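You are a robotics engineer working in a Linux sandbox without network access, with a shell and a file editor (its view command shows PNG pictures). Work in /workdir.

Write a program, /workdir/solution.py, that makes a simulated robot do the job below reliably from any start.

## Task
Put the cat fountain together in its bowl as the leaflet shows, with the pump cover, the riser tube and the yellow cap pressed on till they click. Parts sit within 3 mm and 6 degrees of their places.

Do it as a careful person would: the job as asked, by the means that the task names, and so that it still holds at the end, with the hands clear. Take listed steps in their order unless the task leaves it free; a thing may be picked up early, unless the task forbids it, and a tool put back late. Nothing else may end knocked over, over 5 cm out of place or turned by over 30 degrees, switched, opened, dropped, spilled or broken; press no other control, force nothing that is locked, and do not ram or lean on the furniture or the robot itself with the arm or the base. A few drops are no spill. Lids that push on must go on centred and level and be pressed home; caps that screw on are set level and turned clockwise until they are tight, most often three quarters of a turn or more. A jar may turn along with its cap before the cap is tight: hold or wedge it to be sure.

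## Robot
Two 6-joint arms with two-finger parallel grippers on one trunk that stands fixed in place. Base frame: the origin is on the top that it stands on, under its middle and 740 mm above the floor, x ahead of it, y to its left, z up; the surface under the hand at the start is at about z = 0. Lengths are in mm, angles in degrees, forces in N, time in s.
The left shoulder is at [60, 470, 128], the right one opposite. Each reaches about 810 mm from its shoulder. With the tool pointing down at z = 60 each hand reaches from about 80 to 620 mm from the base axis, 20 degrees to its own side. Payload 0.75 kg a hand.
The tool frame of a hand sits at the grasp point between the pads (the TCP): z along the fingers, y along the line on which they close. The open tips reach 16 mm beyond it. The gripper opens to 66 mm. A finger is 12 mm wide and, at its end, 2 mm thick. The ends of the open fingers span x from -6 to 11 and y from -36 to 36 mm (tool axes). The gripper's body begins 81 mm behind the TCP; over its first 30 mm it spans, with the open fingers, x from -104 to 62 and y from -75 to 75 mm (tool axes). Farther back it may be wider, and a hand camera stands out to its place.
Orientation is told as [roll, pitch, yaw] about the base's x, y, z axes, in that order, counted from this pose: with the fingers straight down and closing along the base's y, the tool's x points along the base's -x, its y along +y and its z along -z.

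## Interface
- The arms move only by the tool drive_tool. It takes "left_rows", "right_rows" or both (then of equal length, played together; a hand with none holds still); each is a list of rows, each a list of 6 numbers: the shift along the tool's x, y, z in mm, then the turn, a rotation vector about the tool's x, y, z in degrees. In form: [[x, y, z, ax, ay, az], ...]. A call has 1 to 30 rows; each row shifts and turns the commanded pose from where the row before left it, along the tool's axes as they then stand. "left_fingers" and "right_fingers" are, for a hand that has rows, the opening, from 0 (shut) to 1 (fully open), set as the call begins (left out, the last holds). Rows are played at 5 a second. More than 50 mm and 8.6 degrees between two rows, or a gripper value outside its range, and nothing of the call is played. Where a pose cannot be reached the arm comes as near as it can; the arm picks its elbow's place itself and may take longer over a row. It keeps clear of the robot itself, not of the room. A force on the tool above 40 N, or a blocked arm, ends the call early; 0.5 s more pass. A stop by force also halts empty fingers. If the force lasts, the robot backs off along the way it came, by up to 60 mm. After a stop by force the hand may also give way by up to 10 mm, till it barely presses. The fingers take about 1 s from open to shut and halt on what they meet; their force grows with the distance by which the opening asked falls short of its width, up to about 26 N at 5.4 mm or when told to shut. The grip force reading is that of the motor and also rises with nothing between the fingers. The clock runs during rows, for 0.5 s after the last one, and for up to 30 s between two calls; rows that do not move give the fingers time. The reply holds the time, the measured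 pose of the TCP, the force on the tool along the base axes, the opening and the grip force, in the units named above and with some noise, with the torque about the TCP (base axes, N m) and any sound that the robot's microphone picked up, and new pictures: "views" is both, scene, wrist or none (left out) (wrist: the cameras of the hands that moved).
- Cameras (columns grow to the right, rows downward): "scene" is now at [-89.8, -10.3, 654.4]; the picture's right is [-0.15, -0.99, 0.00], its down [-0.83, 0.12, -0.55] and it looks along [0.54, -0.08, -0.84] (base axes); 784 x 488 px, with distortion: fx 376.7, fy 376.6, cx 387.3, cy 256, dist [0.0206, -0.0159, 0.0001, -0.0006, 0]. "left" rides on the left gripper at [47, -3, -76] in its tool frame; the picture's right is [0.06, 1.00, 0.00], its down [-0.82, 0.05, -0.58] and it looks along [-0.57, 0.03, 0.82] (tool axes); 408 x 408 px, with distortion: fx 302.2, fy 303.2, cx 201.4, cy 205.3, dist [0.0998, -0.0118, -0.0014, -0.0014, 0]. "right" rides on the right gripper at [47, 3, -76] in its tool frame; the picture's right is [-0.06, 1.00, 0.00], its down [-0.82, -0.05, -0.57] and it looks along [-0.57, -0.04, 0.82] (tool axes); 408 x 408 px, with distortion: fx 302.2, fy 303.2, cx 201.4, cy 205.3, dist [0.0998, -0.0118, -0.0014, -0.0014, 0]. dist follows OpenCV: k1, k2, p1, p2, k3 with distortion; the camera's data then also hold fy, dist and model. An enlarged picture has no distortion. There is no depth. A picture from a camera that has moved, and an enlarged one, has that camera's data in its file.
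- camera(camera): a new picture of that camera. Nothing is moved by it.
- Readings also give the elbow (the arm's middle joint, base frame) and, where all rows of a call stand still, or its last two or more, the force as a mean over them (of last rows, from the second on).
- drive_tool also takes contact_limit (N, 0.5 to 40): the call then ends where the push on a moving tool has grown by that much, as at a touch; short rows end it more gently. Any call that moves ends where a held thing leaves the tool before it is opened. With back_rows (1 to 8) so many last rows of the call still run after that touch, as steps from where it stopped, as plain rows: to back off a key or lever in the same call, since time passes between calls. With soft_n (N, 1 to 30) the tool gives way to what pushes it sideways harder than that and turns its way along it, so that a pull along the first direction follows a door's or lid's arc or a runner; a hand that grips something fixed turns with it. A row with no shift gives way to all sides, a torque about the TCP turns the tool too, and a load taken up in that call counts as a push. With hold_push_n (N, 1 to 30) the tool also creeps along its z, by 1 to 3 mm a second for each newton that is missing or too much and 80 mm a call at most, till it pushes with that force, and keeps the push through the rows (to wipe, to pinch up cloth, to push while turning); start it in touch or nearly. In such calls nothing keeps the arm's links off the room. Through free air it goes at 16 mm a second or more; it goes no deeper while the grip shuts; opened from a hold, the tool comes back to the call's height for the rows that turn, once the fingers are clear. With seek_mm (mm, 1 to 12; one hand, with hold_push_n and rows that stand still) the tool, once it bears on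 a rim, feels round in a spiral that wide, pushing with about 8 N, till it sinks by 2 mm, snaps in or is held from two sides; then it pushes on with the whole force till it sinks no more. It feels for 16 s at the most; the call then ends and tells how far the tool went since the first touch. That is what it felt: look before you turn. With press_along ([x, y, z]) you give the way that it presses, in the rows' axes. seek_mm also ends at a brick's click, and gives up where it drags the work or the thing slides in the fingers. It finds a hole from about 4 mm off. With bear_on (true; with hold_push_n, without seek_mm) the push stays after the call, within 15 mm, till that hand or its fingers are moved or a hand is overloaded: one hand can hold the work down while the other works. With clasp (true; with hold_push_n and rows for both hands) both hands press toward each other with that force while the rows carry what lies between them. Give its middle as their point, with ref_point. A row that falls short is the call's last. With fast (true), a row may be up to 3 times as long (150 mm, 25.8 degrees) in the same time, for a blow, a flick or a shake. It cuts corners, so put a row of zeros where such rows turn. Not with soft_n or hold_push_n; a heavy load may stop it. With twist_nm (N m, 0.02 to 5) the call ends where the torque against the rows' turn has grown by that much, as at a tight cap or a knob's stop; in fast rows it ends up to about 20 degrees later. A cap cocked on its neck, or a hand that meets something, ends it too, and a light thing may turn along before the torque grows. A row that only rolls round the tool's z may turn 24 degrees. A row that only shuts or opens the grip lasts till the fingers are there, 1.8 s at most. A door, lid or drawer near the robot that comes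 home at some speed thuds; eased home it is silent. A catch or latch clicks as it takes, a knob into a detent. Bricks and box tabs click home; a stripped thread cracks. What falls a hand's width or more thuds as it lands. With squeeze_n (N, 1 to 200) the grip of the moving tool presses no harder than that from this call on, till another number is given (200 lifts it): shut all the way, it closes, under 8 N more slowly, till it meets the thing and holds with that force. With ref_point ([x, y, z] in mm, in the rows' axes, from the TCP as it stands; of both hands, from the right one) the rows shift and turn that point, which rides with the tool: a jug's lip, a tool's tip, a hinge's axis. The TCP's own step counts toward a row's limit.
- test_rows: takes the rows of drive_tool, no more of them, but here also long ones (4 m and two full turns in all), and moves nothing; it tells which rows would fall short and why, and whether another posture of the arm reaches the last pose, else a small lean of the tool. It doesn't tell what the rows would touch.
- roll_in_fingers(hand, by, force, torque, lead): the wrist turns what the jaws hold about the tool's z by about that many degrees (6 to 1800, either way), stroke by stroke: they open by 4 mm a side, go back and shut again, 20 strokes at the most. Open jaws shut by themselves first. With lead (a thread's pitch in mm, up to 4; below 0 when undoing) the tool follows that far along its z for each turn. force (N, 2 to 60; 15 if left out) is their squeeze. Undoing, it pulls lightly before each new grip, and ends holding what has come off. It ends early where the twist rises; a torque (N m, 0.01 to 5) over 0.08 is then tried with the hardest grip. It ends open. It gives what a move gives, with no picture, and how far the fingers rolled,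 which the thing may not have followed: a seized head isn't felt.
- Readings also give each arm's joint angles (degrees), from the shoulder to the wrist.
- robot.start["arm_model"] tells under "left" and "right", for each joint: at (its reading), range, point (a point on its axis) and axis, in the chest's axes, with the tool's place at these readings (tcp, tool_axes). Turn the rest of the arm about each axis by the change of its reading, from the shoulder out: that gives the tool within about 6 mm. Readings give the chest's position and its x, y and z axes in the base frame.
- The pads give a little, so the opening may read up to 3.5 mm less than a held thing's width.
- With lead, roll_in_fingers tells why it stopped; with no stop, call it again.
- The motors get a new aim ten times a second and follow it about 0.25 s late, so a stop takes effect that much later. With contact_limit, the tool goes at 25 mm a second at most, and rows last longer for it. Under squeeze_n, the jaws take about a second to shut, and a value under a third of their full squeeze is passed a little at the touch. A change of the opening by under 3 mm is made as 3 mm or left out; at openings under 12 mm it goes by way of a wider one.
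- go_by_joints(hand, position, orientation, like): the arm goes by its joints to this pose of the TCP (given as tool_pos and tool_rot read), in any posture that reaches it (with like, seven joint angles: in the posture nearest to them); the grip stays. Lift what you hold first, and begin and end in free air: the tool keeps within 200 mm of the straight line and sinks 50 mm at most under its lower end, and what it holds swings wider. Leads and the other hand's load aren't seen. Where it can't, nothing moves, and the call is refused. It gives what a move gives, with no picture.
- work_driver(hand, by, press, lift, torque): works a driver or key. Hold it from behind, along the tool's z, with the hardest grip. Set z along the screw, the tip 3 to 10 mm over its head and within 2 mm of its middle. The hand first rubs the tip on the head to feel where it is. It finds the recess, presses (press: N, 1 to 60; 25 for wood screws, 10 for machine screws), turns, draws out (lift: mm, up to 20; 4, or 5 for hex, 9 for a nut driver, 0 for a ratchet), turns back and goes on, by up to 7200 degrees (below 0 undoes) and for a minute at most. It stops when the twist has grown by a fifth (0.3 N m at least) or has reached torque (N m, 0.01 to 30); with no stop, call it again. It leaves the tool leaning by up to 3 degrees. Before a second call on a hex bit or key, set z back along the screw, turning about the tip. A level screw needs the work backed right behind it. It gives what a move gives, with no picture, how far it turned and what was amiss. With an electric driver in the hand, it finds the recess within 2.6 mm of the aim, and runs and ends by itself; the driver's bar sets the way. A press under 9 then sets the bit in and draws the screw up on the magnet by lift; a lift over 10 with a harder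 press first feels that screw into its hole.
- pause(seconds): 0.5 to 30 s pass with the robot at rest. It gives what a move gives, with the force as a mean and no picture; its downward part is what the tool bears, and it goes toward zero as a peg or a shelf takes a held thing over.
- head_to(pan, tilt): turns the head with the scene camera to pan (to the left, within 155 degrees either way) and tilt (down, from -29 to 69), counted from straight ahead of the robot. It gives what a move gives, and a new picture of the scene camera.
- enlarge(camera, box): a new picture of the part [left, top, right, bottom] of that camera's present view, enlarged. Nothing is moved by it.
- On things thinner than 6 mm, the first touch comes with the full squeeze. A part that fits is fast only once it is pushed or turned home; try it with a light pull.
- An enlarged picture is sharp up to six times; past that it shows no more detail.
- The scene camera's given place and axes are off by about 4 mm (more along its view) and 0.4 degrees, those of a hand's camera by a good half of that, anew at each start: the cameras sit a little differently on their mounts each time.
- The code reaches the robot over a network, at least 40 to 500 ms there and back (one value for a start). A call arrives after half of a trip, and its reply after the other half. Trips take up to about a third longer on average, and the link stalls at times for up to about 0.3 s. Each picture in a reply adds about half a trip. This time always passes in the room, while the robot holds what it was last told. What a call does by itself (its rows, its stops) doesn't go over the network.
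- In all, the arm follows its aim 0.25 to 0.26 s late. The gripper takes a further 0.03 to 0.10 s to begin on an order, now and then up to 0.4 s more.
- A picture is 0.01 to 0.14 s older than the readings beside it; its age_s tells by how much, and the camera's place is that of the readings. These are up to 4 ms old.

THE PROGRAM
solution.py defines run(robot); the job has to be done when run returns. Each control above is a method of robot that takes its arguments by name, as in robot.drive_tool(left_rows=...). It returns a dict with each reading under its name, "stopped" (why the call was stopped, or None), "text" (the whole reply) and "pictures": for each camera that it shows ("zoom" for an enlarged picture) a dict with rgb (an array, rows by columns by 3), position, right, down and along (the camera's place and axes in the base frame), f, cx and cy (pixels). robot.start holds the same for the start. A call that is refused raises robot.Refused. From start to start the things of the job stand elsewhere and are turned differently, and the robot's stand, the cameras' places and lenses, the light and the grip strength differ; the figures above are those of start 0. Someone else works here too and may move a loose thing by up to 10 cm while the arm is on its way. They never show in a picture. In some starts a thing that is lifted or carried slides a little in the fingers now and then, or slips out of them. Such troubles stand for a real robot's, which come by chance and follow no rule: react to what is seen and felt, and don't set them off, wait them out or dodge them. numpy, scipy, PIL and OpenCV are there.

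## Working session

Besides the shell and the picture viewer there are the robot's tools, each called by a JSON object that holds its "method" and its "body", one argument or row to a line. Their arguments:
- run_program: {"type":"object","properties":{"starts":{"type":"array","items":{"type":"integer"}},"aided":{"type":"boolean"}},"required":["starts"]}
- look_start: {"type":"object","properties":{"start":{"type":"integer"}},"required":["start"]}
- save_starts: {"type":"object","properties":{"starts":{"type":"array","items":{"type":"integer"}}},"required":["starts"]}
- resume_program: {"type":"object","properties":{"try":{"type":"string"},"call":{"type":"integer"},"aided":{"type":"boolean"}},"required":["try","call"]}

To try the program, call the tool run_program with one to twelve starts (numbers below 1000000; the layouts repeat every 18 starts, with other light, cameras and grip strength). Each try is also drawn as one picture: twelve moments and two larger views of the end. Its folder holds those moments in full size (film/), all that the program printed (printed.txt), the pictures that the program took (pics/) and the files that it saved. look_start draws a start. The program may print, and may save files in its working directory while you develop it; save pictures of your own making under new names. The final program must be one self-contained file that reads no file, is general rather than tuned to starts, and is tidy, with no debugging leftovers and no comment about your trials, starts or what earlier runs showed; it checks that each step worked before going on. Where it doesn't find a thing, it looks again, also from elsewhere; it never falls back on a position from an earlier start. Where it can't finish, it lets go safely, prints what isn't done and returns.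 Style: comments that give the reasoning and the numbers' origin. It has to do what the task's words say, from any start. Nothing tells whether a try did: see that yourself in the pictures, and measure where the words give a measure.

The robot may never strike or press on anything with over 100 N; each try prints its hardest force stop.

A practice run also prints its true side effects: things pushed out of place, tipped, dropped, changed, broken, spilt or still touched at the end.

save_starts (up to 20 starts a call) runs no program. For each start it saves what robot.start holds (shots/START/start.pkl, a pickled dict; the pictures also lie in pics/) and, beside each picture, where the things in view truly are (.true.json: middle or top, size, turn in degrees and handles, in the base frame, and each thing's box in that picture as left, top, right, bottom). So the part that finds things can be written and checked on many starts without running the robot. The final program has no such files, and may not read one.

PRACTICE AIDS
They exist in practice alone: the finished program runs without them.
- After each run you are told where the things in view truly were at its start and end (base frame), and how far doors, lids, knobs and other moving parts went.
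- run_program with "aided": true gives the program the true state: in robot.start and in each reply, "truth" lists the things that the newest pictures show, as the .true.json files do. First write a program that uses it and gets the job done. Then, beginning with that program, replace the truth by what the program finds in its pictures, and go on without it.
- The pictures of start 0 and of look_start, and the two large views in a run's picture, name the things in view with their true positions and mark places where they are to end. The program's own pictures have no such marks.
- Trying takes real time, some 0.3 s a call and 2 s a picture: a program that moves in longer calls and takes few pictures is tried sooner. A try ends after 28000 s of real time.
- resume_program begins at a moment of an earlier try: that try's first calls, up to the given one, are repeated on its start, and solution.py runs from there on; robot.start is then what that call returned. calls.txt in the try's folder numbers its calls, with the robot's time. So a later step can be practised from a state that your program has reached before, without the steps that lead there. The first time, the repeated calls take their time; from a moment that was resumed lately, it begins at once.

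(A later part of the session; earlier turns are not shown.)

{"method": "run_program", "body": {
  "starts": [0],
  "aided": true
}}

```text
start 0: the program ran to its end; ended at 252 s after 127 calls; force stops 0; side effects: cf sleeve is still touched; picture: runs/012_start0/film.png
truly, at the start (base frame, mm): fountain bowl middle [368.0, -74.0, 36.0], turned -87.0 degrees; fountain pump middle [241.0, -288.0, 11.0], turned -16.0 degrees; impeller middle [191.0, -210.0, 11.0], turned 10.0 degrees; foam sleeve middle [184.0, -106.0, 13.0], turned -62.0 degrees; filter carrier middle [437.0, 135.0, 11.0], turned 111.0 degrees; filter cartridge middle [481.0, -553.0, 10.0], turned 11.0 degrees; filter cartridge middle [372.0, 339.0, 10.0], turned -84.0 degrees; drinking dish middle [426.0, -290.0, 11.0], turned -99.0 degrees; fountain flower middle [261.0, -509.0, 9.0], turned -154.0 degrees; pump cover middle [277.0, -393.0, 12.0], turned 56.0 degrees; riser tube middle [271.0, 227.0, 50.0], turned -82.0 degrees; bubbler cap middle [227.0, 34.0, 8.0], turned 86.0 degrees; drying holder middle [275.0, 202.0, 14.0], turned -82.0 degrees; leaflet middle [672.0, -25.0, 133.0], turned -94.0 degrees
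truly, at the end (base frame, mm): fountain bowl middle [368.0, -74.0, 36.0], turned -87.0 degrees; fountain pump middle [368.0, -73.0, 19.0], turned -17.0 degrees; foam sleeve middle [183.0, -107.0, 38.0], turned -64.0 degrees; filter carrier middle [437.0, 135.0, 11.0], turned 111.0 degrees; filter cartridge middle [481.0, -553.0, 10.0], turned 11.0 degrees; filter cartridge middle [372.0, 339.0, 10.0], turned -84.0 degrees; drinking dish middle [426.0, -290.0, 11.0], turned -99.0 degrees; fountain flower middle [261.0, -509.0, 9.0], turned -154.0 degrees; pump cover middle [368.0, -73.0, 38.0], turned 77.0 degrees; riser tube middle [271.0, 227.0, 50.0], turned -82.0 degrees; bubbler cap middle [227.0, 34.0, 8.0], turned 86.0 degrees; drying holder middle [275.0, 202.0, 14.0], turned -82.0 degrees
 [52. 35. 75. 0. 69. 7.]
24 sight bowl 0.86/378 d[-0.1 -0.2 0.1 0. -0.1 -0. ]
26 pick pump 0.72/365 d[-4.4 -0.1 -0.6 0.2 -0. -0.1]
28 pick pump 0.68/447 d[ 0.1 -0.4 0.1 0.1 -0.2 2.2]
32 at grip [-0.1 0.1 -0.2 -0.2 0.2 0.1]
33 width 45.0 46
35 hold pump 0.63/394 d[ 0.1 0.7 -0.1 0.3 -0.1 -0.1]
38 hold pump 0.65/394 d[ 0.1 -0.1 -0. -0.1 -0.1 0. ]
51 lined up 0.25 4.1 [-0.9 -0. -2.9 -0.4 0.5 0.1]
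52 down 0.0 [-0.3 0.2 -1. -0.3 0.3 -0. ] [1.7 0.6 1.4]
53 hold pump 0.62/395 d[-0. -0. 0. -0. -0. 0.1]
53 down [-0.4 0.2 -1. -0.3 0.3 0.1]
57 check pump 0.63/441 d[-0. 0.5 -1.2 -0.3 -1.3 -0.4]
57 PLAN impeller right 1 0 [ 64. 2. 130. 0. 48. -36.] [52. 35. 75. 0. 70. 7.]
59 sight pump 0.64/437 d[ 0.1 -0.2 -0. -0.1 -0.1 0.2]
62 pick impeller 0.59/287 d[-2.7 1.1 1.5 0.3 -0. -0.9]
64 pick impeller 0.50/436 d[-0.1 0. -0.9 0.5 -0.4 -0.3]
67 at grip [ 1.1 -0. 0.4 -0.2 -0.1 0. ]
68 width 19.9 21
70 hold impeller 0.57/353 d[ 0.1 -0.1 -0.6 0.4 0.3 0.6]
72 hold impeller 0.53/353 d[-0.2 0.1 -0.8 0.1 -0. 0.2]
75 lined up 0.22 5.1 [ 0.2 0. -1.6 -0.2 0.1 0.1]
76 down 5.5 [-0.1 0.1 5.6 0.1 -0.1 0.1] [-0.1 0. -0.3]
77 hold impeller 0.48/354 d[-0. -0.2 0.3 0.4 -0.3 -0.6]
77 down [-0.1 -0.2 6. 0.5 -0.4 -0.5]
81 check impeller 0.55/416 d[ 0.7 0.5 1.1 0.7 -0.8 -1.8]
81 PLAN pump cover right 1 0 [ 20. -7. 143. 0. 44. -6.] [52. 34. 75. 0. 71. 7.]
83 sight pump 0.70/393 d[-0. 0.5 -0.2 0.3 1. 0.1]
86 pick pump cover 0.73/392 d[-5.2 -0.8 1.1 0.1 -0.2 -0.7]
88 pick pump cover 0.72/449 d[-0.1 -0.1 0.5 0.2 -0.1 -0.8]
94 at grip [ 0.2 -0.2 -0.4 -0.1 0.8 -0.2]
95 width 45.0 46
97 hold pump cover 0.71/357 d[-0.2 1. -0.7 -0. -0. -0.2]
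100 hold pump cover 0.71/358 d[ 0.1 -0. 0.1 0.1 -0. -0. ]
103 lined up 0.37 5.4 [-0.2 -0.3 -2.4 -0.3 0.5 -0.1]
104 down 0.0 [0.6 0.5 1.4 0.1 0.1 0. ] [-1.2 0. 3.6]
105 hold pump cover 0.68/358 d[ 0.1 0. 0.1 -0. -0.1 -0.2]
105 down [ 0.6 0.5 1.6 0.1 0. -0.1]
107 press 10 [0.07, 0.28, 11.42] [-0.2 -0.1 1.7 -0. 0.2 -0.1] []
109 press 17 [1.5, 2.96, 18.78] [ 0. -0.6 0.5 -0.2 0.1 -0.1] ['heard: snap']
113 check pump cover 0.76/450 d[-0.3 -0.4 0.9 0. 0. -0.4]
114 PLAN foam sleeve right 0 0 [ 75. 16. 109. 0. 55. 2.] [55. 34. 76. 0. 70. -5.]
116 sight pump cover 0.77/427 d[ 0. 0.2 -0.6 0. 0.1 -1. ]
119 pick foam sleeve 0.91/412 d[-1.3 1.1 -0.8 -0. -0. -3.6]
121 pick foam sleeve 0.85/358 d[ 0.2 0. 0. -0. 0. 0.1]
124 at grip [0.6 1.1 1.8 0.5 0. 0. ]
125 width 2.9 5.8
127 hold foam sleeve 0.11/177 d[ 3.8 -0.1 -0.4 -1.6 -2.6 0. ]
TROUBLE the foam sleeve does not sit in the fingers
```

```bash
cd /workdir/dev; ls; wc -l m*.py; cat m0_geom.py m2_fit.py
```

```text
base.py
dbg.py
e1.py
e2.py
e3.py
e4.py
e5.py
e6.py
e7.py
e8.py
g1.py
g2.py
g3.pkl
g3.py
g3b.pkl
g4.py
g5.py
geo.py
k1.pkl
k1.py
k2.py
k3.py
k4.py
k5.py
k6.py
k7.py
k8.py
lib.py
log.py
m0_geom.py
m2_fit.py
m3_parts.py
m4_arm.py
m5_cal.py
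m6_plan.py
m8_job.py
mk.sh
sheet.py
t.py
tplan.py
util.py
vis.py
   95 m0_geom.py
  262 m2_fit.py
  123 m3_parts.py
  284 m4_arm.py
   75 m5_cal.py
  187 m6_plan.py
  155 m8_job.py
 1181 total
import cv2
import numpy as np
from scipy.optimize import least_squares
from scipy.spatial.transform import Rotation

# ----------------------------------------------------------------------------
# Poses (mm and degrees throughout)
# ----------------------------------------------------------------------------

UP = np.array([0.0, 0.0, 1.0])
TOOL_DOWN = np.diag([-1.0, 1.0, -1.0])      # the tool's axes at roll = pitch = yaw = 0


def turn(vector):
    """Rotation matrix of a rotation vector."""
    return cv2.Rodrigues(np.radians(np.asarray(vector, float)))[0]


def turn_of(matrix):
    """Rotation vector of a rotation matrix."""
    return np.degrees(Rotation.from_matrix(matrix).as_rotvec())


def yawed(angle):
    return turn([0, 0, angle])


def pitched(angle):
    return turn([0, angle, 0])


def norm(v):
    return float(np.linalg.norm(v))


def unit(v):
    return v / np.maximum(np.linalg.norm(v, axis=-1, keepdims=True), 1e-9)


def heading(v):
    return float(np.degrees(np.arctan2(v[1], v[0])))


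def wrap(angle, period=360.0):
    return (angle + period / 2) % period - period / 2


def swing(a, b):
    """The smallest rotation that takes the unit vector a to b."""
    axis = np.cross(a, b)
    return turn(unit(axis) * np.degrees(np.arctan2(norm(axis), a @ b)))


class Pose:
    """A place p with axes R (columns)."""

    def __init__(self, p=(0, 0, 0), R=None):
        self.p = np.array(p, float)
        self.R = np.eye(3) if R is None else np.array(R, float)

    def __matmul__(self, other):
        return Pose(self.p + self.R @ other.p, self.R @ other.R)

    def __call__(self, points):
        return self.p + np.asarray(points, float) @ self.R.T

    def inv(self):
        return Pose(-self.R.T @ self.p, self.R.T)

    def shifted(self, by):
        return Pose(self.p + by, self.R)

    def raised(self, by):
        return self.shifted(UP * by)

    def nudged(self, step):
        """Shifted by step[:3] and turned about its own place by step[3:], in outer axes."""
        return Pose(self.p + step[:3], turn(step[3:]) @ self.R)

    def minus(self, other):
        """The step by which other is nudged to self."""
        return np.r_[self.p - other.p, turn_of(self.R @ other.R.T)]

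    def upright(self):
        return Pose(self.p, swing(self.R[:, 2], UP) @ self.R)

    @property
    def tilt(self):
        return float(np.degrees(np.arccos(np.clip(self.R[2, 2], -1, 1))))

    @property
    def yaw(self):
        return heading(self.upright().R[:, 0])


# ----------------------------------------------------------------------------
# Fitting a part's edges to a picture
# ----------------------------------------------------------------------------

def camera_pose(picture):
    u, _, vt = np.linalg.svd(np.column_stack([picture["right"], picture["down"], picture["along"]]))
    return Pose(picture["position"], u @ vt)


class View:
    """A picture as seen by a pinhole camera. pose has the axes right, down, along."""

    def __init__(self, picture):
        rgb = np.ascontiguousarray(picture["rgb"])
        self.f = float(picture["f"])
        self.centre = np.array([picture["cx"], picture["cy"]], float)
        self.size = np.array(rgb.shape[1::-1])
        self.hidden = np.zeros(rgb.shape[:2], np.uint8)     # pixels that tell nothing
        if picture.get("dist") is not None:
            lens = np.array([[self.f, 0, self.centre[0]], [0, picture["fy"], self.centre[1]], [0, 0, 1]])
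            plain = lens.copy()
            plain[1, 1] = self.f
            u, v = cv2.initUndistortRectifyMap(lens, np.array(picture["dist"], float), None, plain,
                                               tuple(map(int, self.size)), cv2.CV_32FC1)
            rgb = cv2.remap(rgb, u, v, cv2.INTER_CUBIC, borderMode=cv2.BORDER_REPLICATE)
            self.hidden[~self.inside(np.dstack([u, v]), 1)] = 1
        self.pose = camera_pose(picture)
        self.rgb = rgb
        self.image = cv2.GaussianBlur(rgb.astype(np.float32), (0, 0), 0.7)
        self._edge_maps = {}

    def local(self, points):
        return (np.asarray(points) - self.pose.p) @ self.pose.R

    def project(self, points):
        d = self.local(points)
        return self.centre + self.f * d[..., :2] / np.maximum(d[..., 2:], 1.0)

    def scale(self, point):
        """Pixels a millimetre at this point."""
        return self.f / max(self.local(point)[2], 1.0)

    def ray(self, uv):
        uv = np.asarray(uv, float)
        return np.concatenate([(uv - self.centre) / self.f, np.ones(uv.shape[:-1] + (1,))], -1) @ self.pose.R.T

    def on_level(self, uv, z):
        d = self.ray(uv)
        return self.pose.p + d * ((z - self.pose.p[2]) / d[..., 2:])

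    def inside(self, uv, margin=3):
        return ((uv > margin) & (uv < self.size - 1 - margin)).all(-1)

    def open_at(self, uv):
        ij = np.clip(np.round(uv).astype(int), 0, self.size - 1)
        return self.inside(uv) & (self.hidden[ij[..., 1], ij[..., 0]] == 0)

    def sample(self, uv, image=None):
        image = self.image if image is None else image
        grid = np.asarray(uv, np.float32).reshape(len(uv), -1, 2)
        out = cv2.remap(image, grid, None, cv2.INTER_LINEAR, borderMode=cv2.BORDER_REPLICATE)
        return out.reshape(uv.shape[:-1] + image.shape[2:])

    def hide(self, points, margin):
        """Marks the outline of these points, grown by margin pixels, as hidden."""
        hull = cv2.convexHull(np.clip(self.project(points), -9000, 9000).round().astype(np.int32))
        cv2.fillConvexPoly(self.hidden, hull, 1)
        cv2.polylines(self.hidden, [hull], True, 1, max(1, int(2 * margin)))

    def edge_maps(self, shrink):
        """For 8 directions, how much each pixel of the shrunk picture looks like an edge across it."""
        if shrink not in self._edge_maps:
            image = cv2.GaussianBlur(self.image, (0, 0), 0.3 + 0.3 * shrink)
            gain = 12.0 / np.sqrt(cv2.blur(image.mean(2), (5, 5)) + 25.0)
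            gx, gy = (cv2.Sobel(image, cv2.CV_32F, *d) * (gain[..., None] / 8) for d in ((1, 0), (0, 1)))
            xx, xy, yy = (gx * gx).sum(2), (gx * gy).sum(2), (gy * gy).sum(2)
            maps = []
            for a in np.arange(8) * np.pi / 8:
                across = np.maximum(np.cos(a) ** 2 * xx + np.sin(2 * a) * xy + np.sin(a) ** 2 * yy, 0)
                along = np.maximum(xx + yy - across, 0)
                strength = np.maximum(np.sqrt(across) - 1.5 * np.sqrt(along), 0)
                strength = strength / (strength + 5.0)
                # Less its surroundings, so that soft shadows count for little.
                strength -= 0.7 * cv2.GaussianBlur(strength, (0, 0), 2.0 + shrink)
                strength[self.hidden > 0] = 0.03
                strength = cv2.dilate(strength, np.ones((shrink + 1, shrink + 1), np.uint8))
                maps.append(strength[::shrink, ::shrink])
            self._edge_maps[shrink] = np.array(maps)
        return self._edge_maps[shrink]

    def edges_near(self, uv, normal, reach):
        """Along each normal, the offset and strength of the likeliest edge within reach pixels."""
        offsets = np.arange(-reach - 1.5, reach + 1.51, 0.5)
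        tangent = normal[:, ::-1] * [1, -1]
        grid = (uv[:, None, None] + offsets[None, :, None, None] * normal[:, None, None]
                + np.arange(-2.0, 2.1)[None, None, :, None] * tangent[:, None, None])
        profile = self.sample(grid).mean(2)
        gain = 12.0 / np.sqrt(profile.mean((1, 2)) + 25.0)
        slope = np.linalg.norm(profile[:, 4:] - profile[:, :-4], axis=2) * gain[:, None]
        offsets = offsets[2:-2]
        mid = slope[:, 1:-1]
        peak = (mid >= slope[:, :-2]) & (mid > slope[:, 2:])
        merit = peak * np.sqrt(mid) * np.exp(-(offsets[1:-1] / reach) ** 2)
        k, i = merit.argmax(1) + 1, np.arange(len(uv))
        a, b, c = slope[i, k - 1], slope[i, k], slope[i, k + 1]
        found = merit.max(1) > 0
        return (offsets[k] + np.clip(0.25 * (a - c) / np.minimum(a - 2 * b + c, -1e-6), -0.3, 0.3)) * found, b * found


class Shape:
    """A part, with its origin under its middle.

    profile: its outline (radius, height), which is turned about z; circles: the corners that show as
    edges; sides: pairs of corners between which its outline shows; lines: other edges, each as two
    ends and the normals of the faces that meet there; blocks: boxes (low, high) that also hide things.
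    """
    CELLS = 4       # cells a millimetre in the map of the profile
    STEPS = np.r_[np.arange(0.5, 12, 0.5), np.arange(12, 200, 1.5)]

    def __init__(self, profile, circles=(), sides=(), lines=(), blocks=()):
        self.circles, self.sides, self.blocks = circles, sides, blocks
        self.lines = [np.array(line, float) for line in lines]
        rings = [yawed(a) @ [r, 0, z] for r, z in profile for a in range(0, 360, 15 if r > 40 else 30)]
        self.corners = np.array(rings + [end for line in self.lines for end in line[:2]])
        self.radius, self.height = np.hypot(*self.corners.T[:2]).max(), self.corners[:, 2].max()
        self.middle = (self.corners.min(0) + self.corners.max(0)) / 2
        solid = np.zeros((int(self.height + 4) * self.CELLS, int(self.radius + 3) * self.CELLS), np.uint8)
        if profile:
            cv2.fillPoly(solid, [np.round(np.add(profile, [0, 1]) * self.CELLS * 16).astype(np.int32)], 1, shift=4)
        self.solid = cv2.erode(solid, np.ones((3, 3), np.uint8))

    def hides(self, points, eye):
        """Which points (in the part's frame) the part hides from eye."""
        way = unit(eye - points)
        path = points[:, None] + way[:, None] * self.STEPS[None, :, None]
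        r = (np.hypot(path[..., 0], path[..., 1]) * self.CELLS + 0.5).astype(int)
        z = ((path[..., 2] + 1) * self.CELLS + 0.5).astype(int)
        hit = self.solid[np.clip(z, 0, len(self.solid) - 1), np.minimum(r, self.solid.shape[1] - 1)].any(1)
        for low, high in self.blocks:
            hit |= ((path > np.add(low, 0.3)) & (path < np.subtract(high, 0.3))).all(2).any(1)
        return hit

    def edge_points(self, eye, spacing):
        """Points on the edges that face eye, about spacing mm apart, with the edges' directions."""
        points, ways = [np.zeros((0, 3))], [np.zeros((0, 3))]

        def add_line(a, b):
            n = int(np.clip(norm(b - a) / spacing, 2, 60))
            points.append(a + (b - a) * ((np.arange(n) + 0.5) / n)[:, None])
            ways.append(np.tile(unit(b - a), (n, 1)))

        for r, z in self.circles:
            a = np.linspace(0, 2 * np.pi, int(np.clip(2 * np.pi * r / spacing, 16, 150)), endpoint=False)
            points.append(np.column_stack([r * np.cos(a), r * np.sin(a), np.full(len(a), z)]))
            ways.append(np.column_stack([-np.sin(a), np.cos(a), 0 * a]))
        for (r0, z0), (r1, z1) in self.sides:
            # The outline runs where the line of sight grazes the cone.
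            c = (r0 + (r1 - r0) * (eye[2] - z0) / (z1 - z0)) / max(np.hypot(eye[0], eye[1]), 1e-6)
            if abs(c) < 0.95:
                for a in np.arctan2(eye[1], eye[0]) + np.arccos(c) * np.array([-1, 1]):
                    add_line(np.array([r0 * np.cos(a), r0 * np.sin(a), z0]), np.array([r1 * np.cos(a), r1 * np.sin(a), z1]))
        for line in self.lines:
            if (line[2:] @ unit(eye - line[0]) > 0.05).any():
                add_line(line[0], line[1])
        points, ways = np.concatenate(points), np.concatenate(ways)
        seen = ~self.hides(points, eye)
        return points[seen], ways[seen]


def visible_edges(view, shape, pose, others=(), pixels=5.0):
    """The edge points of the part at pose that view can see past the other (shape, pose) pairs."""
    points, ways = shape.edge_points(pose.inv()(view.pose.p), pixels / view.scale(pose.p))
    seen = view.open_at(view.project(pose(points)))
    points, ways = points[seen], ways[seen]
    for other, place in others:
        into = place.inv()
        seen = ~other.hides(into(pose(points)), into(view.pose.p))
        points, ways = points[seen], ways[seen]
    return points, ways


def drawn(view, pose, points, ways):
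    """Where the edge points lie in the picture, and the edges' normals there."""
    uv = view.project(pose(points))
    return uv, unit(view.project(pose(points + 0.1 * ways)) - uv)[:, ::-1] * [1, -1]


class Fit:
    """A fitted pose. share: the part of its edge points that lie on an edge of the picture."""

    def __init__(self, pose, share=0.0, count=0, spread=None):
        self.pose, self.share, self.count = pose, share, count
        self.spread = np.eye(6) * 1e4 if spread is None else spread      # covariance of the pose


def refine(view, shape, pose, prior, spread, others=(), reaches=(5, 4, 3, 2, 2, 1.5)):
    """Pulls the part's edges onto the picture's, held by the prior pose with its covariance."""
    stiffness = np.linalg.inv(spread)
    for k, reach in enumerate(reaches):
        if k % 3 == 0:
            points, ways = visible_edges(view, shape, pose, others)
            if len(points) < 12:
                return Fit(pose)
        uv, normal = drawn(view, pose, points, ways)
        offset, strength = view.edges_near(uv, normal, reach)
        found = uv + normal * offset[:, None]
        trust = np.clip((strength - 3.0) / 12.0, 0, 1)
        for _ in range(3):
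            at = pose(points)
            d, uv = view.local(at), view.project(at)
            miss = ((found - uv) * normal).sum(1)
            pull = np.column_stack([normal * view.f, -(normal * (uv - view.centre)).sum(1)]) / d[:, 2:] @ view.pose.R.T
            slopes = np.hstack([pull, np.radians(np.cross(at - pose.p, pull))])
            # Neighbouring points err alike, so each counts as if good to 0.7 px only.
            weight = trust / (1 + (miss / max(0.4, reach / 4)) ** 2) / 0.7 ** 2
            info = slopes.T @ (slopes * weight[:, None]) + stiffness
            pose = pose.nudged(np.linalg.solve(info, slopes.T @ (weight * miss) + stiffness @ prior.minus(pose)))
    on_edge = np.clip((strength - 3.0) / 5.0, 0, 1) * np.exp(-(miss / 0.8) ** 2)
    return Fit(pose, float(on_edge.mean()), len(points), np.linalg.inv(info))


def best_shifts(view, shape, pose, span, others=(), keep=2):
    """Slides the part's edges over the picture by up to span mm: the best (merit, shift in pixels)."""
    points, ways = visible_edges(view, shape, pose, others, pixels=7.0)
    if len(points) < 10:
        return []
    span = span * view.scale(pose.p)
    shrink = 2 if span < 60 else 3
    maps, n = view.edge_maps(shrink), int(span / shrink) + 1
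    maps = np.pad(maps, ((0, 0), (n, n + 1), (n, n + 1)), constant_values=0.03)
    uv, normal = drawn(view, pose, points, ways)
    ways = np.round(np.arctan2(normal[:, 1], normal[:, 0]) * 8 / np.pi).astype(int) % 8
    total = np.zeros((2 * n + 1, 2 * n + 1), np.float32)
    for (u, v), way in zip(np.round(uv / shrink).astype(int), ways):
        total += maps[way, v:v + 2 * n + 1, u:u + 2 * n + 1]
    peaks = np.argwhere(total == cv2.dilate(total, np.ones((5, 5), np.uint8)))
    peaks = peaks[np.argsort(-total[tuple(peaks.T)])[:keep]]
    return [(total[v, u] / len(uv), (np.array([u, v]) - n) * shrink) for v, u in peaks]


def locate(view, shape, guesses, span, spread, others=(), level=True, tries=4):
    """The best fit within span mm of any of the guessed poses.

    With level the part keeps the guess's height while it is slid, else its distance from the camera.
    """
    starts = []
    for guess in guesses:
        middle = guess(shape.middle)
        for merit, shift in best_shifts(view, shape, guess, span, others):
            uv = view.project(middle) + shift
            to = view.on_level(uv, middle[2]) if level else view.pose.p + view.ray(uv) * view.local(middle)[2]
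            starts.append((merit, guess.shifted(to - middle)))
    starts.sort(key=lambda start: -start[0])
    fits = [refine(view, shape, start, start, spread, others) for _, start in starts[:tries]]
    return max(fits, key=lambda fit: fit.share * min(fit.count, 60), default=Fit(guesses[0]))


def spread_of(across, up, tilt, yaw):
    """A pose's covariance from its standard deviations."""
    return np.diag(np.array([across, across, up, tilt, tilt, yaw], float) ** 2)
```

```bash
cd /workdir/dev; cat m3_parts.py m4_arm.py
```

```text
# ----------------------------------------------------------------------------
# The parts. Sizes were measured on pictures of each part from above, aside and below.
# ----------------------------------------------------------------------------

def slab(outline, low, high):
    """The edges of a flat piece whose outline runs anticlockwise."""
    corners = np.array(outline, float)
    ends = list(zip(corners, np.roll(corners, -1, 0)))
    outward = [np.r_[unit((b - a)[::-1] * [1, -1]), 0] for a, b in ends]
    lines = []
    for k, ((a, b), out) in enumerate(zip(ends, outward)):
        lines += [((*a, high), (*b, high), out, UP), ((*a, low), (*b, low), out, -UP)]
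        if np.cross(outward[k - 1], out)[2] > 0.7:
            lines.append(((*a, low), (*a, high), out, outward[k - 1]))
    return lines


def box(low, high):
    return slab([low[:2], (high[0], low[1]), high[:2], (low[0], high[1])], low[2], high[2])


def strokes(*points):
    """Edges on a face that looks up."""
    return [(a, b, UP, UP) for a, b in zip(points, points[1:])]


def around(lines, count):
    return [np.array(line, float) @ yawed(360 / count * k).T for k in range(count) for line in lines]


def arc(radius, chord, count):
    """The part of a circle that lies beyond x = chord."""
    a = np.linspace(-1, 1, count) * np.arccos(chord / radius)
    return np.column_stack([np.cos(a), np.sin(a)]) * radius


class Part:
    """A kind of part.

    period: the turn after which it looks the same (0: round). The fingers take it at grip (x, and the
    tips' height), where it is width wide, with the tool's x at one of the headings grip_turns;
    under the tips it reaches up to floor. In the fountain its underside lies at the height seat,
    having first met another part at the height lead; the fingertips cannot get lower than stop.
    """

    def __init__(self, name, shape, colour, period=0, grip=None, width=0.0, grip_turns=(0,), floor=0.0,
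                 seat=0.0, lead=0.0, stop=0.0, clicks=False):
        self.name, self.shape, self.colour, self.period = name, shape, np.array(colour, float), period
        self.grip, self.width, self.grip_turns, self.floor = grip, width, grip_turns, floor
        self.seat, self.lead, self.stop, self.clicks = seat, lead, stop, clicks

    def alike(self, pose):
        """The poses in which the part looks as at this one."""
        return [pose @ Pose(R=yawed(angle)) for angle in range(0, 360, self.period or 15)]

    def grasp(self, angle, lean):
        """The tool's pose in the part's frame; it leans about the line on which the fingers close."""
        axes = yawed(angle) @ pitched(-lean) @ TOOL_DOWN
        # A leaning tip's lower corner, up to 8.5 mm from the pad's middle, has to clear the floor.
        tips = max(self.grip[1], self.floor + 1.5 + 8.5 * np.sin(np.radians(abs(lean))))
        depth = min(5.0, (self.shape.height - tips) / 2)
        return Pose([self.grip[0], 0, tips + depth * axes[2, 2] ** 2], axes) @ Pose([-PAD, 0, depth * -axes[2, 2] - TIP])


BOWL = Part("bowl", Shape(
    [(0, 0), (74, 0), (78, 3), (86, 72), (80, 72), (79, 50), (73, 50), (72, 14), (66, 8), (31, 8), (31, 15), (26, 15),
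     (24, 12), (24, 8), (0, 8)],
    circles=[(86, 72), (80, 72), (72, 14), (66, 8), (31, 15), (26, 15)]), (90, 170, 175))
PUMP = Part("pump", Shape(
    [(0, 0), (21.5, 0), (23, 1.8), (23, 18.7), (13.4, 18.7), (13.4, 21.2), (12.4, 22), (12.2, 18.8), (7.8, 18.8),
     (6.5, 17.6), (6.5, 7), (0, 7)],
    circles=[(23, 1.8), (23, 18.7), (12.3, 22), (7.8, 18.8), (6.5, 17.6)], sides=[((23, 1.8), (23, 18.7))]),
    (45, 48, 48), grip=(0, 9), width=46, floor=7, seat=8, lead=15, stop=15)
IMPELLER = Part("impeller", Shape(
    [(0, 0), (5, 0), (6, 1.2), (6, 12.6), (3.8, 12.6), (3.8, 22), (0, 22)],
    circles=[(6, 1.2), (6, 12.6), (3.8, 22)], sides=[((6, 1.2), (6, 12.6))],
    lines=around(box((3.8, -0.95, 12.6), (10.4, 0.95, 21.5)), 4),
    blocks=[((-10.4, -0.95, 12.6), (10.4, 0.95, 21.5)), ((-0.95, -10.4, 12.6), (0.95, 10.4, 21.5))]),
    (210, 215, 210), 90, grip=(0, 10), width=21, seat=15, lead=27, stop=30)
COVER = Part("pump cover", Shape(
    [(14.6, 0), (23, 0), (23, 13), (22, 14), (4.7, 14), (4.7, 21.5), (3.4, 24), (0, 24), (0, 11), (13.6, 11), (13.6, 1)],
    circles=[(23, 0), (23, 13), (22, 14), (4.7, 14), (3.4, 24)], sides=[((23, 0), (23, 13)), ((4.7, 14), (4.7, 21.5))]),
    (150, 165, 170), grip=(0, 2.5), width=46, seat=27, lead=31, stop=26, clicks=True)
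# Foam goes oval in a grip across it, so the sleeve is taken by its wall.
SLEEVE = Part("foam sleeve", Shape(
    [(25, 0), (29.5, 0), (29.5, 26), (23.75, 26), (23.75, 2)],
    circles=[(29.5, 0), (29.5, 26), (23.75, 26), (23.75, 2)], sides=[((29.5, 0), (29.5, 26))]),
    (55, 100, 175), grip=(26.6, 12), width=5.8, grip_turns=(90, 270), seat=15, lead=41, stop=41)
RISER = Part("riser tube", Shape(
    [(5.9, 0), (7.3, 0), (7.3, 74), (6.2, 76), (5, 76), (5, 1)],
    circles=[(7.3, 0), (7.3, 74), (5, 76)], sides=[((7.3, 0), (7.3, 74))]),
    (225, 225, 218), grip=(0, 50), width=14.6, seat=41, lead=51, clicks=True)
CARRIER = Part("filter carrier", Shape(
    [(10, 0), (77.5, 0), (79, 1.5), (79, 16), (76.5, 16), (76.5, 2.5), (14, 2.5), (14, 22), (8, 22), (8, 2)],
    circles=[(79, 1.5), (79, 16), (76.5, 16), (76.5, 2.5), (14, 22), (7.9, 22)], sides=[((14, 2.5), (14, 22))],
    lines=around(box((14, -1.6, 2.5), (76.5, 1.6, 12.4)), 2), blocks=[((-76.5, -1.6, 2.5), (76.5, 1.6, 12.4))]),
    (215, 220, 212), 180, grip=(0, 6), width=28, grip_turns=(0, 20, -20, 40, -40), floor=2.5,
    seat=50, lead=117)
TAB = ((41.2, -12.7, 8), (48.8, 12.7, 18.9))
CARTRIDGE = Part("filter cartridge", Shape(
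    [], lines=slab(np.vstack([arc(73.5, 3, 19), arc(17, 3, 7)[::-1]]), 0, 7.7) + box(*TAB), blocks=[TAB]),
    (110, 118, 115), 360, grip=(45, 9.8), width=8, grip_turns=(90, 270), floor=8, seat=52.5, lead=68)
DISH = Part("drinking dish", Shape(
    [(10, 2), (77, 0), (79, 6), (85, 6), (85, 7.2), (14, 7.5), (14, 22), (8, 22), (8, 4)],
    circles=[(85, 7.2), (76.7, 7.2), (14, 22), (7.9, 22)], sides=[((14, 9), (14, 22))],
    lines=around(strokes((55, -1.5, 7.6), (69, -1.5, 7.2)) + strokes((55, 1.5, 7.6), (69, 1.5, 7.2)), 12)),
    (135, 148, 138), 30, grip=(0, 10.5), width=28, grip_turns=(0, 15), floor=8.5, seat=66, lead=117)
PETAL = [(12, 4.7, 5.1), (19.6, 8.3, 4.3), (22.9, 7.7, 4), (26.6, 3.4, 3.6)]
FLOWER = Part("flower", Shape(
    [(10, 0), (12, 0), (12, 18), (8, 18), (8, 2)], circles=[(12, 18), (8, 18)], sides=[((12, 6), (12, 18))],
    lines=around(strokes(*PETAL, (27.7, 0, 3.5), *[(x, -y, z) for x, y, z in PETAL[::-1]]), 6)),
    (220, 150, 180), 60, grip=(0, 7), width=24, grip_turns=(0, 15, 30, 45), floor=5.2, seat=88, lead=117)
CAP = Part("yellow cap", Shape(
    [(8.5, 0), (11.5, 0), (11.5, 12), (8, 15.5), (0, 15.5), (0, 8), (7.4, 8), (7.4, 1)],
    circles=[(11.5, 0), (11.5, 12), (8, 15.5)], sides=[((11.5, 0), (11.5, 12))]),
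    (230, 205, 45), grip=(0, 2), width=23, seat=109, lead=117, stop=106, clicks=True)
# The leaflet's board leans back by 30 degrees from its front edge.
LEAFLET = Part("leaflet", Shape(
    [], lines=strokes((0, -210, 3), (153, -210, 265), (153, 210, 265), (0, 210, 3), (0, -210, 3))), (225, 230, 222), 360)
# The riser stands on a peg of the holder, 26 mm from its middle.
HOLDER = Part("holder", Shape([], lines=box((-29, -22, 0), (81, 22, 12))), (200, 165, 95), 360)


# ----------------------------------------------------------------------------
# The arms
# ----------------------------------------------------------------------------

# Link lengths, from arm_model with all joints turned back to zero.
ELBOW = np.array([59.55, 0.0, 300.0])
FOREARM, HAND = 300.0, 199.8
OPEN = 66.0             # full opening of the fingers
TIP = 16.0              # the tips reach this far beyond the TCP
PAD = 2.5               # middle of the pads along the tool's x: the tips span x from -6 to 11
# Rough masses (kg) along the upper arm, forearm and hand; only the sag that they give is used.
UPPER_MASS, FORE_MASSES, HAND_MASS = (0.79, 0.7), ((0.32, 0.35), (0.41, 0.85)), (0.67, 0.475)
# Measured by moving each joint to and fro: it rests SAG degrees per N m of weight beyond its
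# command, and friction holds it STICK degrees short (at the shoulder more under load).
SAG = np.array([0.0, 0.172, 0.155, 0.0, 0.0, 0.0])
STICK = np.array([0.26, 0.07, 0.45, 0.1, 0.08, 0.22])
STICK_LOADED = np.array([0.0, 0.095, 0.0, 0.0, 0.0, 0.0])
STIFFNESS = np.array([43.0, 265.0, 227.0, 10.0, 37.0, 10.0])        # N m a radian, from pushing on the table


class Trouble(Exception):
    """A step did not go as it should."""


class Arm:
    """One arm. Poses are true ones: the joint readings' offsets are taken out once they are known."""

    def __init__(self, rig, hand):
        self.rig, self.hand = rig, hand
        model = rig.reply["arm_model"][hand]
        self.shoulder = np.add(rig.reply["chest position"], model["point"][1]).round()
        self.side = 1 if hand == "right" else -1
        self.offsets = np.zeros(6)          # true joint angles less their readings
        self.command, self.command_known = self.read_pose(rig.reply), False
        self.q = self.solve(self.command)   # joint readings
        self.mounts = []                    # the camera in the tool's frame, as told
        self.mount_error = np.zeros(6)
        self.calibrated = False
        self.width = OPEN
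        self.take(rig.reply)

    # Kinematics

    def chain(self, q):
        """The tool's pose for these joint angles, and each joint's axis and place."""
        waist = yawed(self.side * q[0])
        upper = waist @ pitched(q[1])
        fore = upper @ pitched(q[2])
        rolled = fore @ yawed(self.side * q[3])
        hand = rolled @ pitched(q[4])
        elbow = self.shoulder + upper @ ELBOW
        wrist = elbow + fore[:, 2] * FOREARM
        axes = np.array([self.side * UP, waist[:, 1], waist[:, 1], self.side * fore[:, 2], rolled[:, 1], self.side * hand[:, 2]])
        places = np.array([self.shoulder, self.shoulder, elbow, wrist, wrist, wrist])
        return Pose(wrist + hand[:, 2] * HAND, hand @ yawed(self.side * q[5])), axes, places

    def solve(self, pose):
        """Joint angles for a pose of the tool, elbow up. Beyond reach the arm is just stretched."""
        wrist = pose.p - HAND * pose.R[:, 2] - self.shoulder
        upper, crank = norm(ELBOW), np.arctan2(ELBOW[0], ELBOW[2])
        bend = np.arccos(np.clip((wrist @ wrist - upper ** 2 - FOREARM ** 2) / (2 * upper * FOREARM), -1, 1))
        lift = (np.arctan2(norm(wrist[:2]), wrist[2]) - crank
                - np.arctan2(FOREARM * np.sin(bend), upper + FOREARM * np.cos(bend)))
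        waist, lift, bend = heading(wrist), np.degrees(lift), np.degrees(bend + crank)
        m = (yawed(waist) @ pitched(lift + bend)).T @ pose.R
        roll, pitch, spin = np.degrees([np.arctan2(m[1, 2], m[0, 2]), np.arccos(np.clip(m[2, 2], -1, 1)),
                                        np.arctan2(m[2, 1], -m[2, 0])])
        return np.array([self.side * waist, lift, bend, self.side * roll, pitch, self.side * spin])

    def ease(self, pose):
        """Degrees that the tightest joint has to spare at this pose.

        The limits lie a little inside the joints' ranges, and keep the elbow and wrist from
        getting straight, where small moves of the tool take large ones of the joints.
        """
        q = self.solve(pose)
        return float(np.minimum(q - [-150, -95, 30, -80, 15, -165], [150, 65, 172, 80, 120, 165] - q).min())

    def lever(self, q, point):
        """Millimetres that the point moves for a degree of each joint (3 by 6)."""
        _, axes, places = self.chain(q)
        return np.radians(np.cross(axes, point - places)).T

    def aim(self, q, way):
        """The command under which the joints come to rest at q, each moving its way (-1 to 1)."""
        tool, axes, (_, shoulder, elbow, wrist, _, _) = self.chain(q)
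        beyond = [(m, elbow + (wrist - elbow) * at) for m, at in FORE_MASSES]
        beyond.append((HAND_MASS[0], wrist + (tool.p - wrist) * HAND_MASS[1]))
        upper = (UPPER_MASS[0], shoulder + (elbow - shoulder) * UPPER_MASS[1])
        load = np.zeros(6)
        for j, place, masses in ((1, shoulder, beyond + [upper]), (2, elbow, beyond)):
            load[j] = sum(m * axes[j] @ np.cross(at - place, -9.81e-3 * UP) for m, at in masses)
        return q - SAG * load + way * (STICK + STICK_LOADED * np.abs(load))

    # Readings

    def read_pose(self, reply):
        axes = Rotation.from_euler("xyz", reply[self.hand + "_tool_rot"], degrees=True).as_matrix()
        return Pose(reply[self.hand + "_tool_pos"], axes @ TOOL_DOWN)

    def take(self, reply):
        pose = self.read_pose(reply)
        self.q = self.solve(pose)
        self.width = reply[self.hand + "_gripper_width"]
        self.force = np.array(reply[self.hand + "_wrist_force"])
        if self.hand in reply.get("pictures", {}):
            self.mounts.append(pose.inv() @ camera_pose(reply["pictures"][self.hand]))

    @property
    def pose(self):
        return self.chain(self.q + self.offsets)[0]

    @property
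    def told_mount(self):
        return Pose(np.mean([m.p for m in self.mounts], 0), Rotation.from_matrix([m.R for m in self.mounts]).mean().as_matrix())

    @property
    def mount(self):
        return self.told_mount.nudged(self.mount_error)

    def view(self, picture):
        """The hand camera's picture, at its true pose and with the fingers marked as hidden."""
        view = View(picture)
        self.q = view.joints = self.solve(view.pose @ self.told_mount.inv())
        view.tool = self.pose
        view.pose = view.tool @ self.mount
        # A finger's outline (x, z, thickness) as this camera shows it, a little enlarged.
        outline = [(-1.5, 16.5, 2.5), (10, 16.5, 2.5), (-12, -46, 20), (21, -32, 16), (36, -60, 22)]
        for side in (-1, 1):
            corners = [(x, side * (self.width / 2 + y), z) for x, z, thick in outline for y in (0, thick)]
            view.hide(view.tool(corners), view.f * (0.016 if self.calibrated else 0.06))
        return view

    def look(self, points=None, margin=10.0):
        """A picture, enlarged to these points and margin mm around them."""
        if points is None:
            return self.view(self.rig.robot.camera(camera=self.hand)["pictures"][self.hand])
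        return self.view(self.rig.enlarged(self.hand, self.pose @ self.mount, points, margin))

    # Moves

    def play(self, commands, width=None, **options):
        """Sends the arm through these joint commands, one to a row."""
        rows = []
        for q in commands:
            goal = self.chain(q)[0]
            step = goal.minus(self.command)
            pieces = int(max(norm(step[:3]) / 48, norm(step[3:]) / 8.3)) + 1      # a row's limits
            for _ in range(pieces):
                back = self.command.R.T
                rows.append(np.r_[back @ step[:3], back @ step[3:]] / pieces)
                self.command = self.command.nudged(step / pieces)
        if width is not None:
            options[self.hand + "_fingers"] = float(np.clip(width / OPEN, 0, 1))
        views = options.pop("views", "none")
        for k in range(0, len(rows), 30):
            options[self.hand + "_rows"] = [row.tolist() for row in rows[k:k + 30]]
            reply = self.rig.call("drive_tool", views=views if k + 30 >= len(rows) else "none", **options)
            if reply["stopped"]:
                self.command, self.command_known = self.chain(self.aim(self.q, 0.0))[0], False
                raise Trouble(f"the {self.hand} arm was stopped: {reply['stopped']}")
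        return reply

    def follow(self, path, **options):
        """Leads the joints through the readings in path, each commanded ahead by its friction."""
        path = np.array([self.q] + list(path))
        way, commands = np.zeros(6), []
        for k in range(1, len(path)):
            change = path[min(k + 1, len(path) - 1)] - path[k - 1]
            way = np.where(np.abs(change) > 0.03, np.sign(change), way)
            commands.append(self.aim(path[k], way))
        # Two rows to catch up. Then the commands go to the middle of the friction's band, where
        # the joints do not creep.
        return self.play(commands + commands[-1:] * 2 + [self.aim(path[-1], 0.0)], **options)

    def move(self, *goals, speed=150.0, **options):
        """Straight lines through the goals, gently started and ended."""
        poses = [self.pose, *goals]
        steps = [b.minus(a) for a, b in zip(poses, goals)]
        spins = np.diff([self.solve(pose)[5] for pose in poses])
        times = np.cumsum([0.0] + [max(norm(step[:3]) / speed, max(norm(step[3:]), abs(spin)) / 28.0, 1e-3)
                                   for step, spin in zip(steps, spins)])
        shares = np.linspace(0, 1, int(times[-1] * 5 * 1.3) + 2)[1:]
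        path = []
        for at in np.interp(shares - 0.3 * np.sin(2 * np.pi * shares) / (2 * np.pi), times / times[-1], range(len(poses))):
            k = min(int(at), len(steps) - 1)
            path.append(self.solve(poses[k].nudged(steps[k] * (at - k))) - self.offsets)
        return self.follow(path, **options)

    def jump(self, goal):
        """Goes there by the joints. Rows count from the command, which only this makes known."""
        q = self.aim(self.solve(goal) - self.offsets, 0.0)
        command = self.chain(q)[0]
        angles = Rotation.from_matrix(command.R @ TOOL_DOWN).as_euler("xyz", degrees=True)
        self.rig.call("go_by_joints", hand=self.hand, position=command.p.tolist(), orientation=angles.tolist(),
                      like=np.insert(q, 2, 0.0).tolist())
        self.command, self.command_known = command, True

    def admits(self, *goals):
        """Whether the robot lets the arm go through these poses, which it does not near its own body."""
        rows, last = [], self.command
        for goal in goals:
            goal = self.chain(self.aim(self.solve(goal) - self.offsets, 0.0))[0]
            step = goal.minus(last)
            rows.append(np.r_[last.R.T @ step[:3], last.R.T @ step[3:]].tolist())
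            last = goal
        return "fall short" not in self.rig.robot.test_rows(**{self.hand + "_rows": rows})["text"]

    def line_up(self, point, goal, within=0.4):
        """Turns the wrist till a dip of the shoulder will take a point (tool frame) to goal.

        Waist and elbow move in jerks of a millimetre or two, so they are left standing. The wrist
        follows small commands with some scatter, so it may need a few goes. Returns the miss.
        """
        command, extra = self.solve(self.command), np.zeros(2)
        for attempt in range(13):
            lever = self.lever(self.q + self.offsets, self.pose(point))[:, [1, 3, 4]]
            step = np.linalg.solve(lever, goal - self.pose(point))[1:]
            miss = step * np.linalg.norm(lever[:, 1:], axis=0)
            off = np.abs(miss) > within + 0.03 * attempt
            if not off.any() or attempt == 12:
                return norm(miss)
            before = self.q[3:5]
            command[3:5] = np.where(off, before + step + np.sign(step) * (0.06 + extra), before)
            self.play([command] * 2)
            extra = np.where(off & (np.abs(self.q[3:5] - before) < 0.07), extra + 0.06, 0.0)

    def dip(self, depth):
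        """Lowers the tool by the shoulder alone, so that it stays lined up."""
        command, q = self.solve(self.command), self.q.copy()
        rate = self.lever(q + self.offsets, self.pose.p)[2, 1]
        commands = []
        for share in (0.0, 0.35, 0.7, 1.0, 1.0):
            command[1] = self.aim(q - np.eye(6)[1] * share * depth / rate, 1.0)[1]
            commands.append(command.copy())
        return self.play(commands)

    def press(self, point, force):
        """Bears straight down on a point with about this force, and lets up again."""
        q = self.q.copy()
        torque = -np.degrees(self.lever(q + self.offsets, point)[2]) * force / 1000
        rest = self.aim(q, 0.0)
        push = self.aim(q, np.clip(torque, -1, 1)) - rest + np.degrees(torque / STIFFNESS)
        reply = self.play([rest + push * share for share in (0.25, 0.45, 0.6, 0.75, 0.9, 1, 1, 1)])
        deepest = self.q.copy()
        self.play([self.aim(deepest, 0.0) + push * share for share in (0.6, 0.3, 0.0)])
        return reply

    def fingers(self, width, **options):
        """Sets the opening, and waits for the fingers: they take about 1 s for the whole way."""
        self.play([self.solve(self.command)] * 5, width=width, **options)

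    def facing(self, point, lean=0.0, roll=0.0):
        """Tool axes at point: the tips lean away from the shoulder; roll 0 has the camera on its side."""
        return yawed(heading(point - self.shoulder)) @ pitched(-lean) @ yawed(roll) @ TOOL_DOWN


class Rig:
    """The robot, with its latest readings."""

    def __init__(self, robot):
        self.robot, self.reply = robot, robot.start
        self.lenses = {name: (p["f"], np.array([p["cx"], p["cy"]]), np.array(p["rgb"].shape[1::-1]))
                       for name, p in robot.start["pictures"].items()}
        self.arms = [Arm(self, "right"), Arm(self, "left")]

    def call(self, name, **arguments):
        self.reply = getattr(self.robot, name)(**arguments)
        for arm in self.arms:
            arm.take(self.reply)
        return self.reply

    def enlarged(self, camera, pose, points, margin):
        f, centre, size = self.lenses[camera]
        d = pose.inv()(np.reshape(points, (-1, 3)))
        uv = centre + f * d[:, :2] / np.maximum(d[:, 2:], 20.0)
        low, high = np.clip(uv.min(0), 0, size), np.clip(uv.max(0), 0, size)
        # The box has the picture's shape, and is enlarged six times at most.
        part = np.clip(((high - low + 2 * margin * f / max(d[:, 2].mean(), 20.0)) / size).max(), 1 / 6, 1.0)
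        corner = np.clip((low + high - size * part) / 2, 0, size * (1 - part))
        box = np.r_[corner, corner + size * part].round().astype(int).tolist()
        return self.robot.enlarge(camera=camera, box=box)["pictures"]["zoom"]
```

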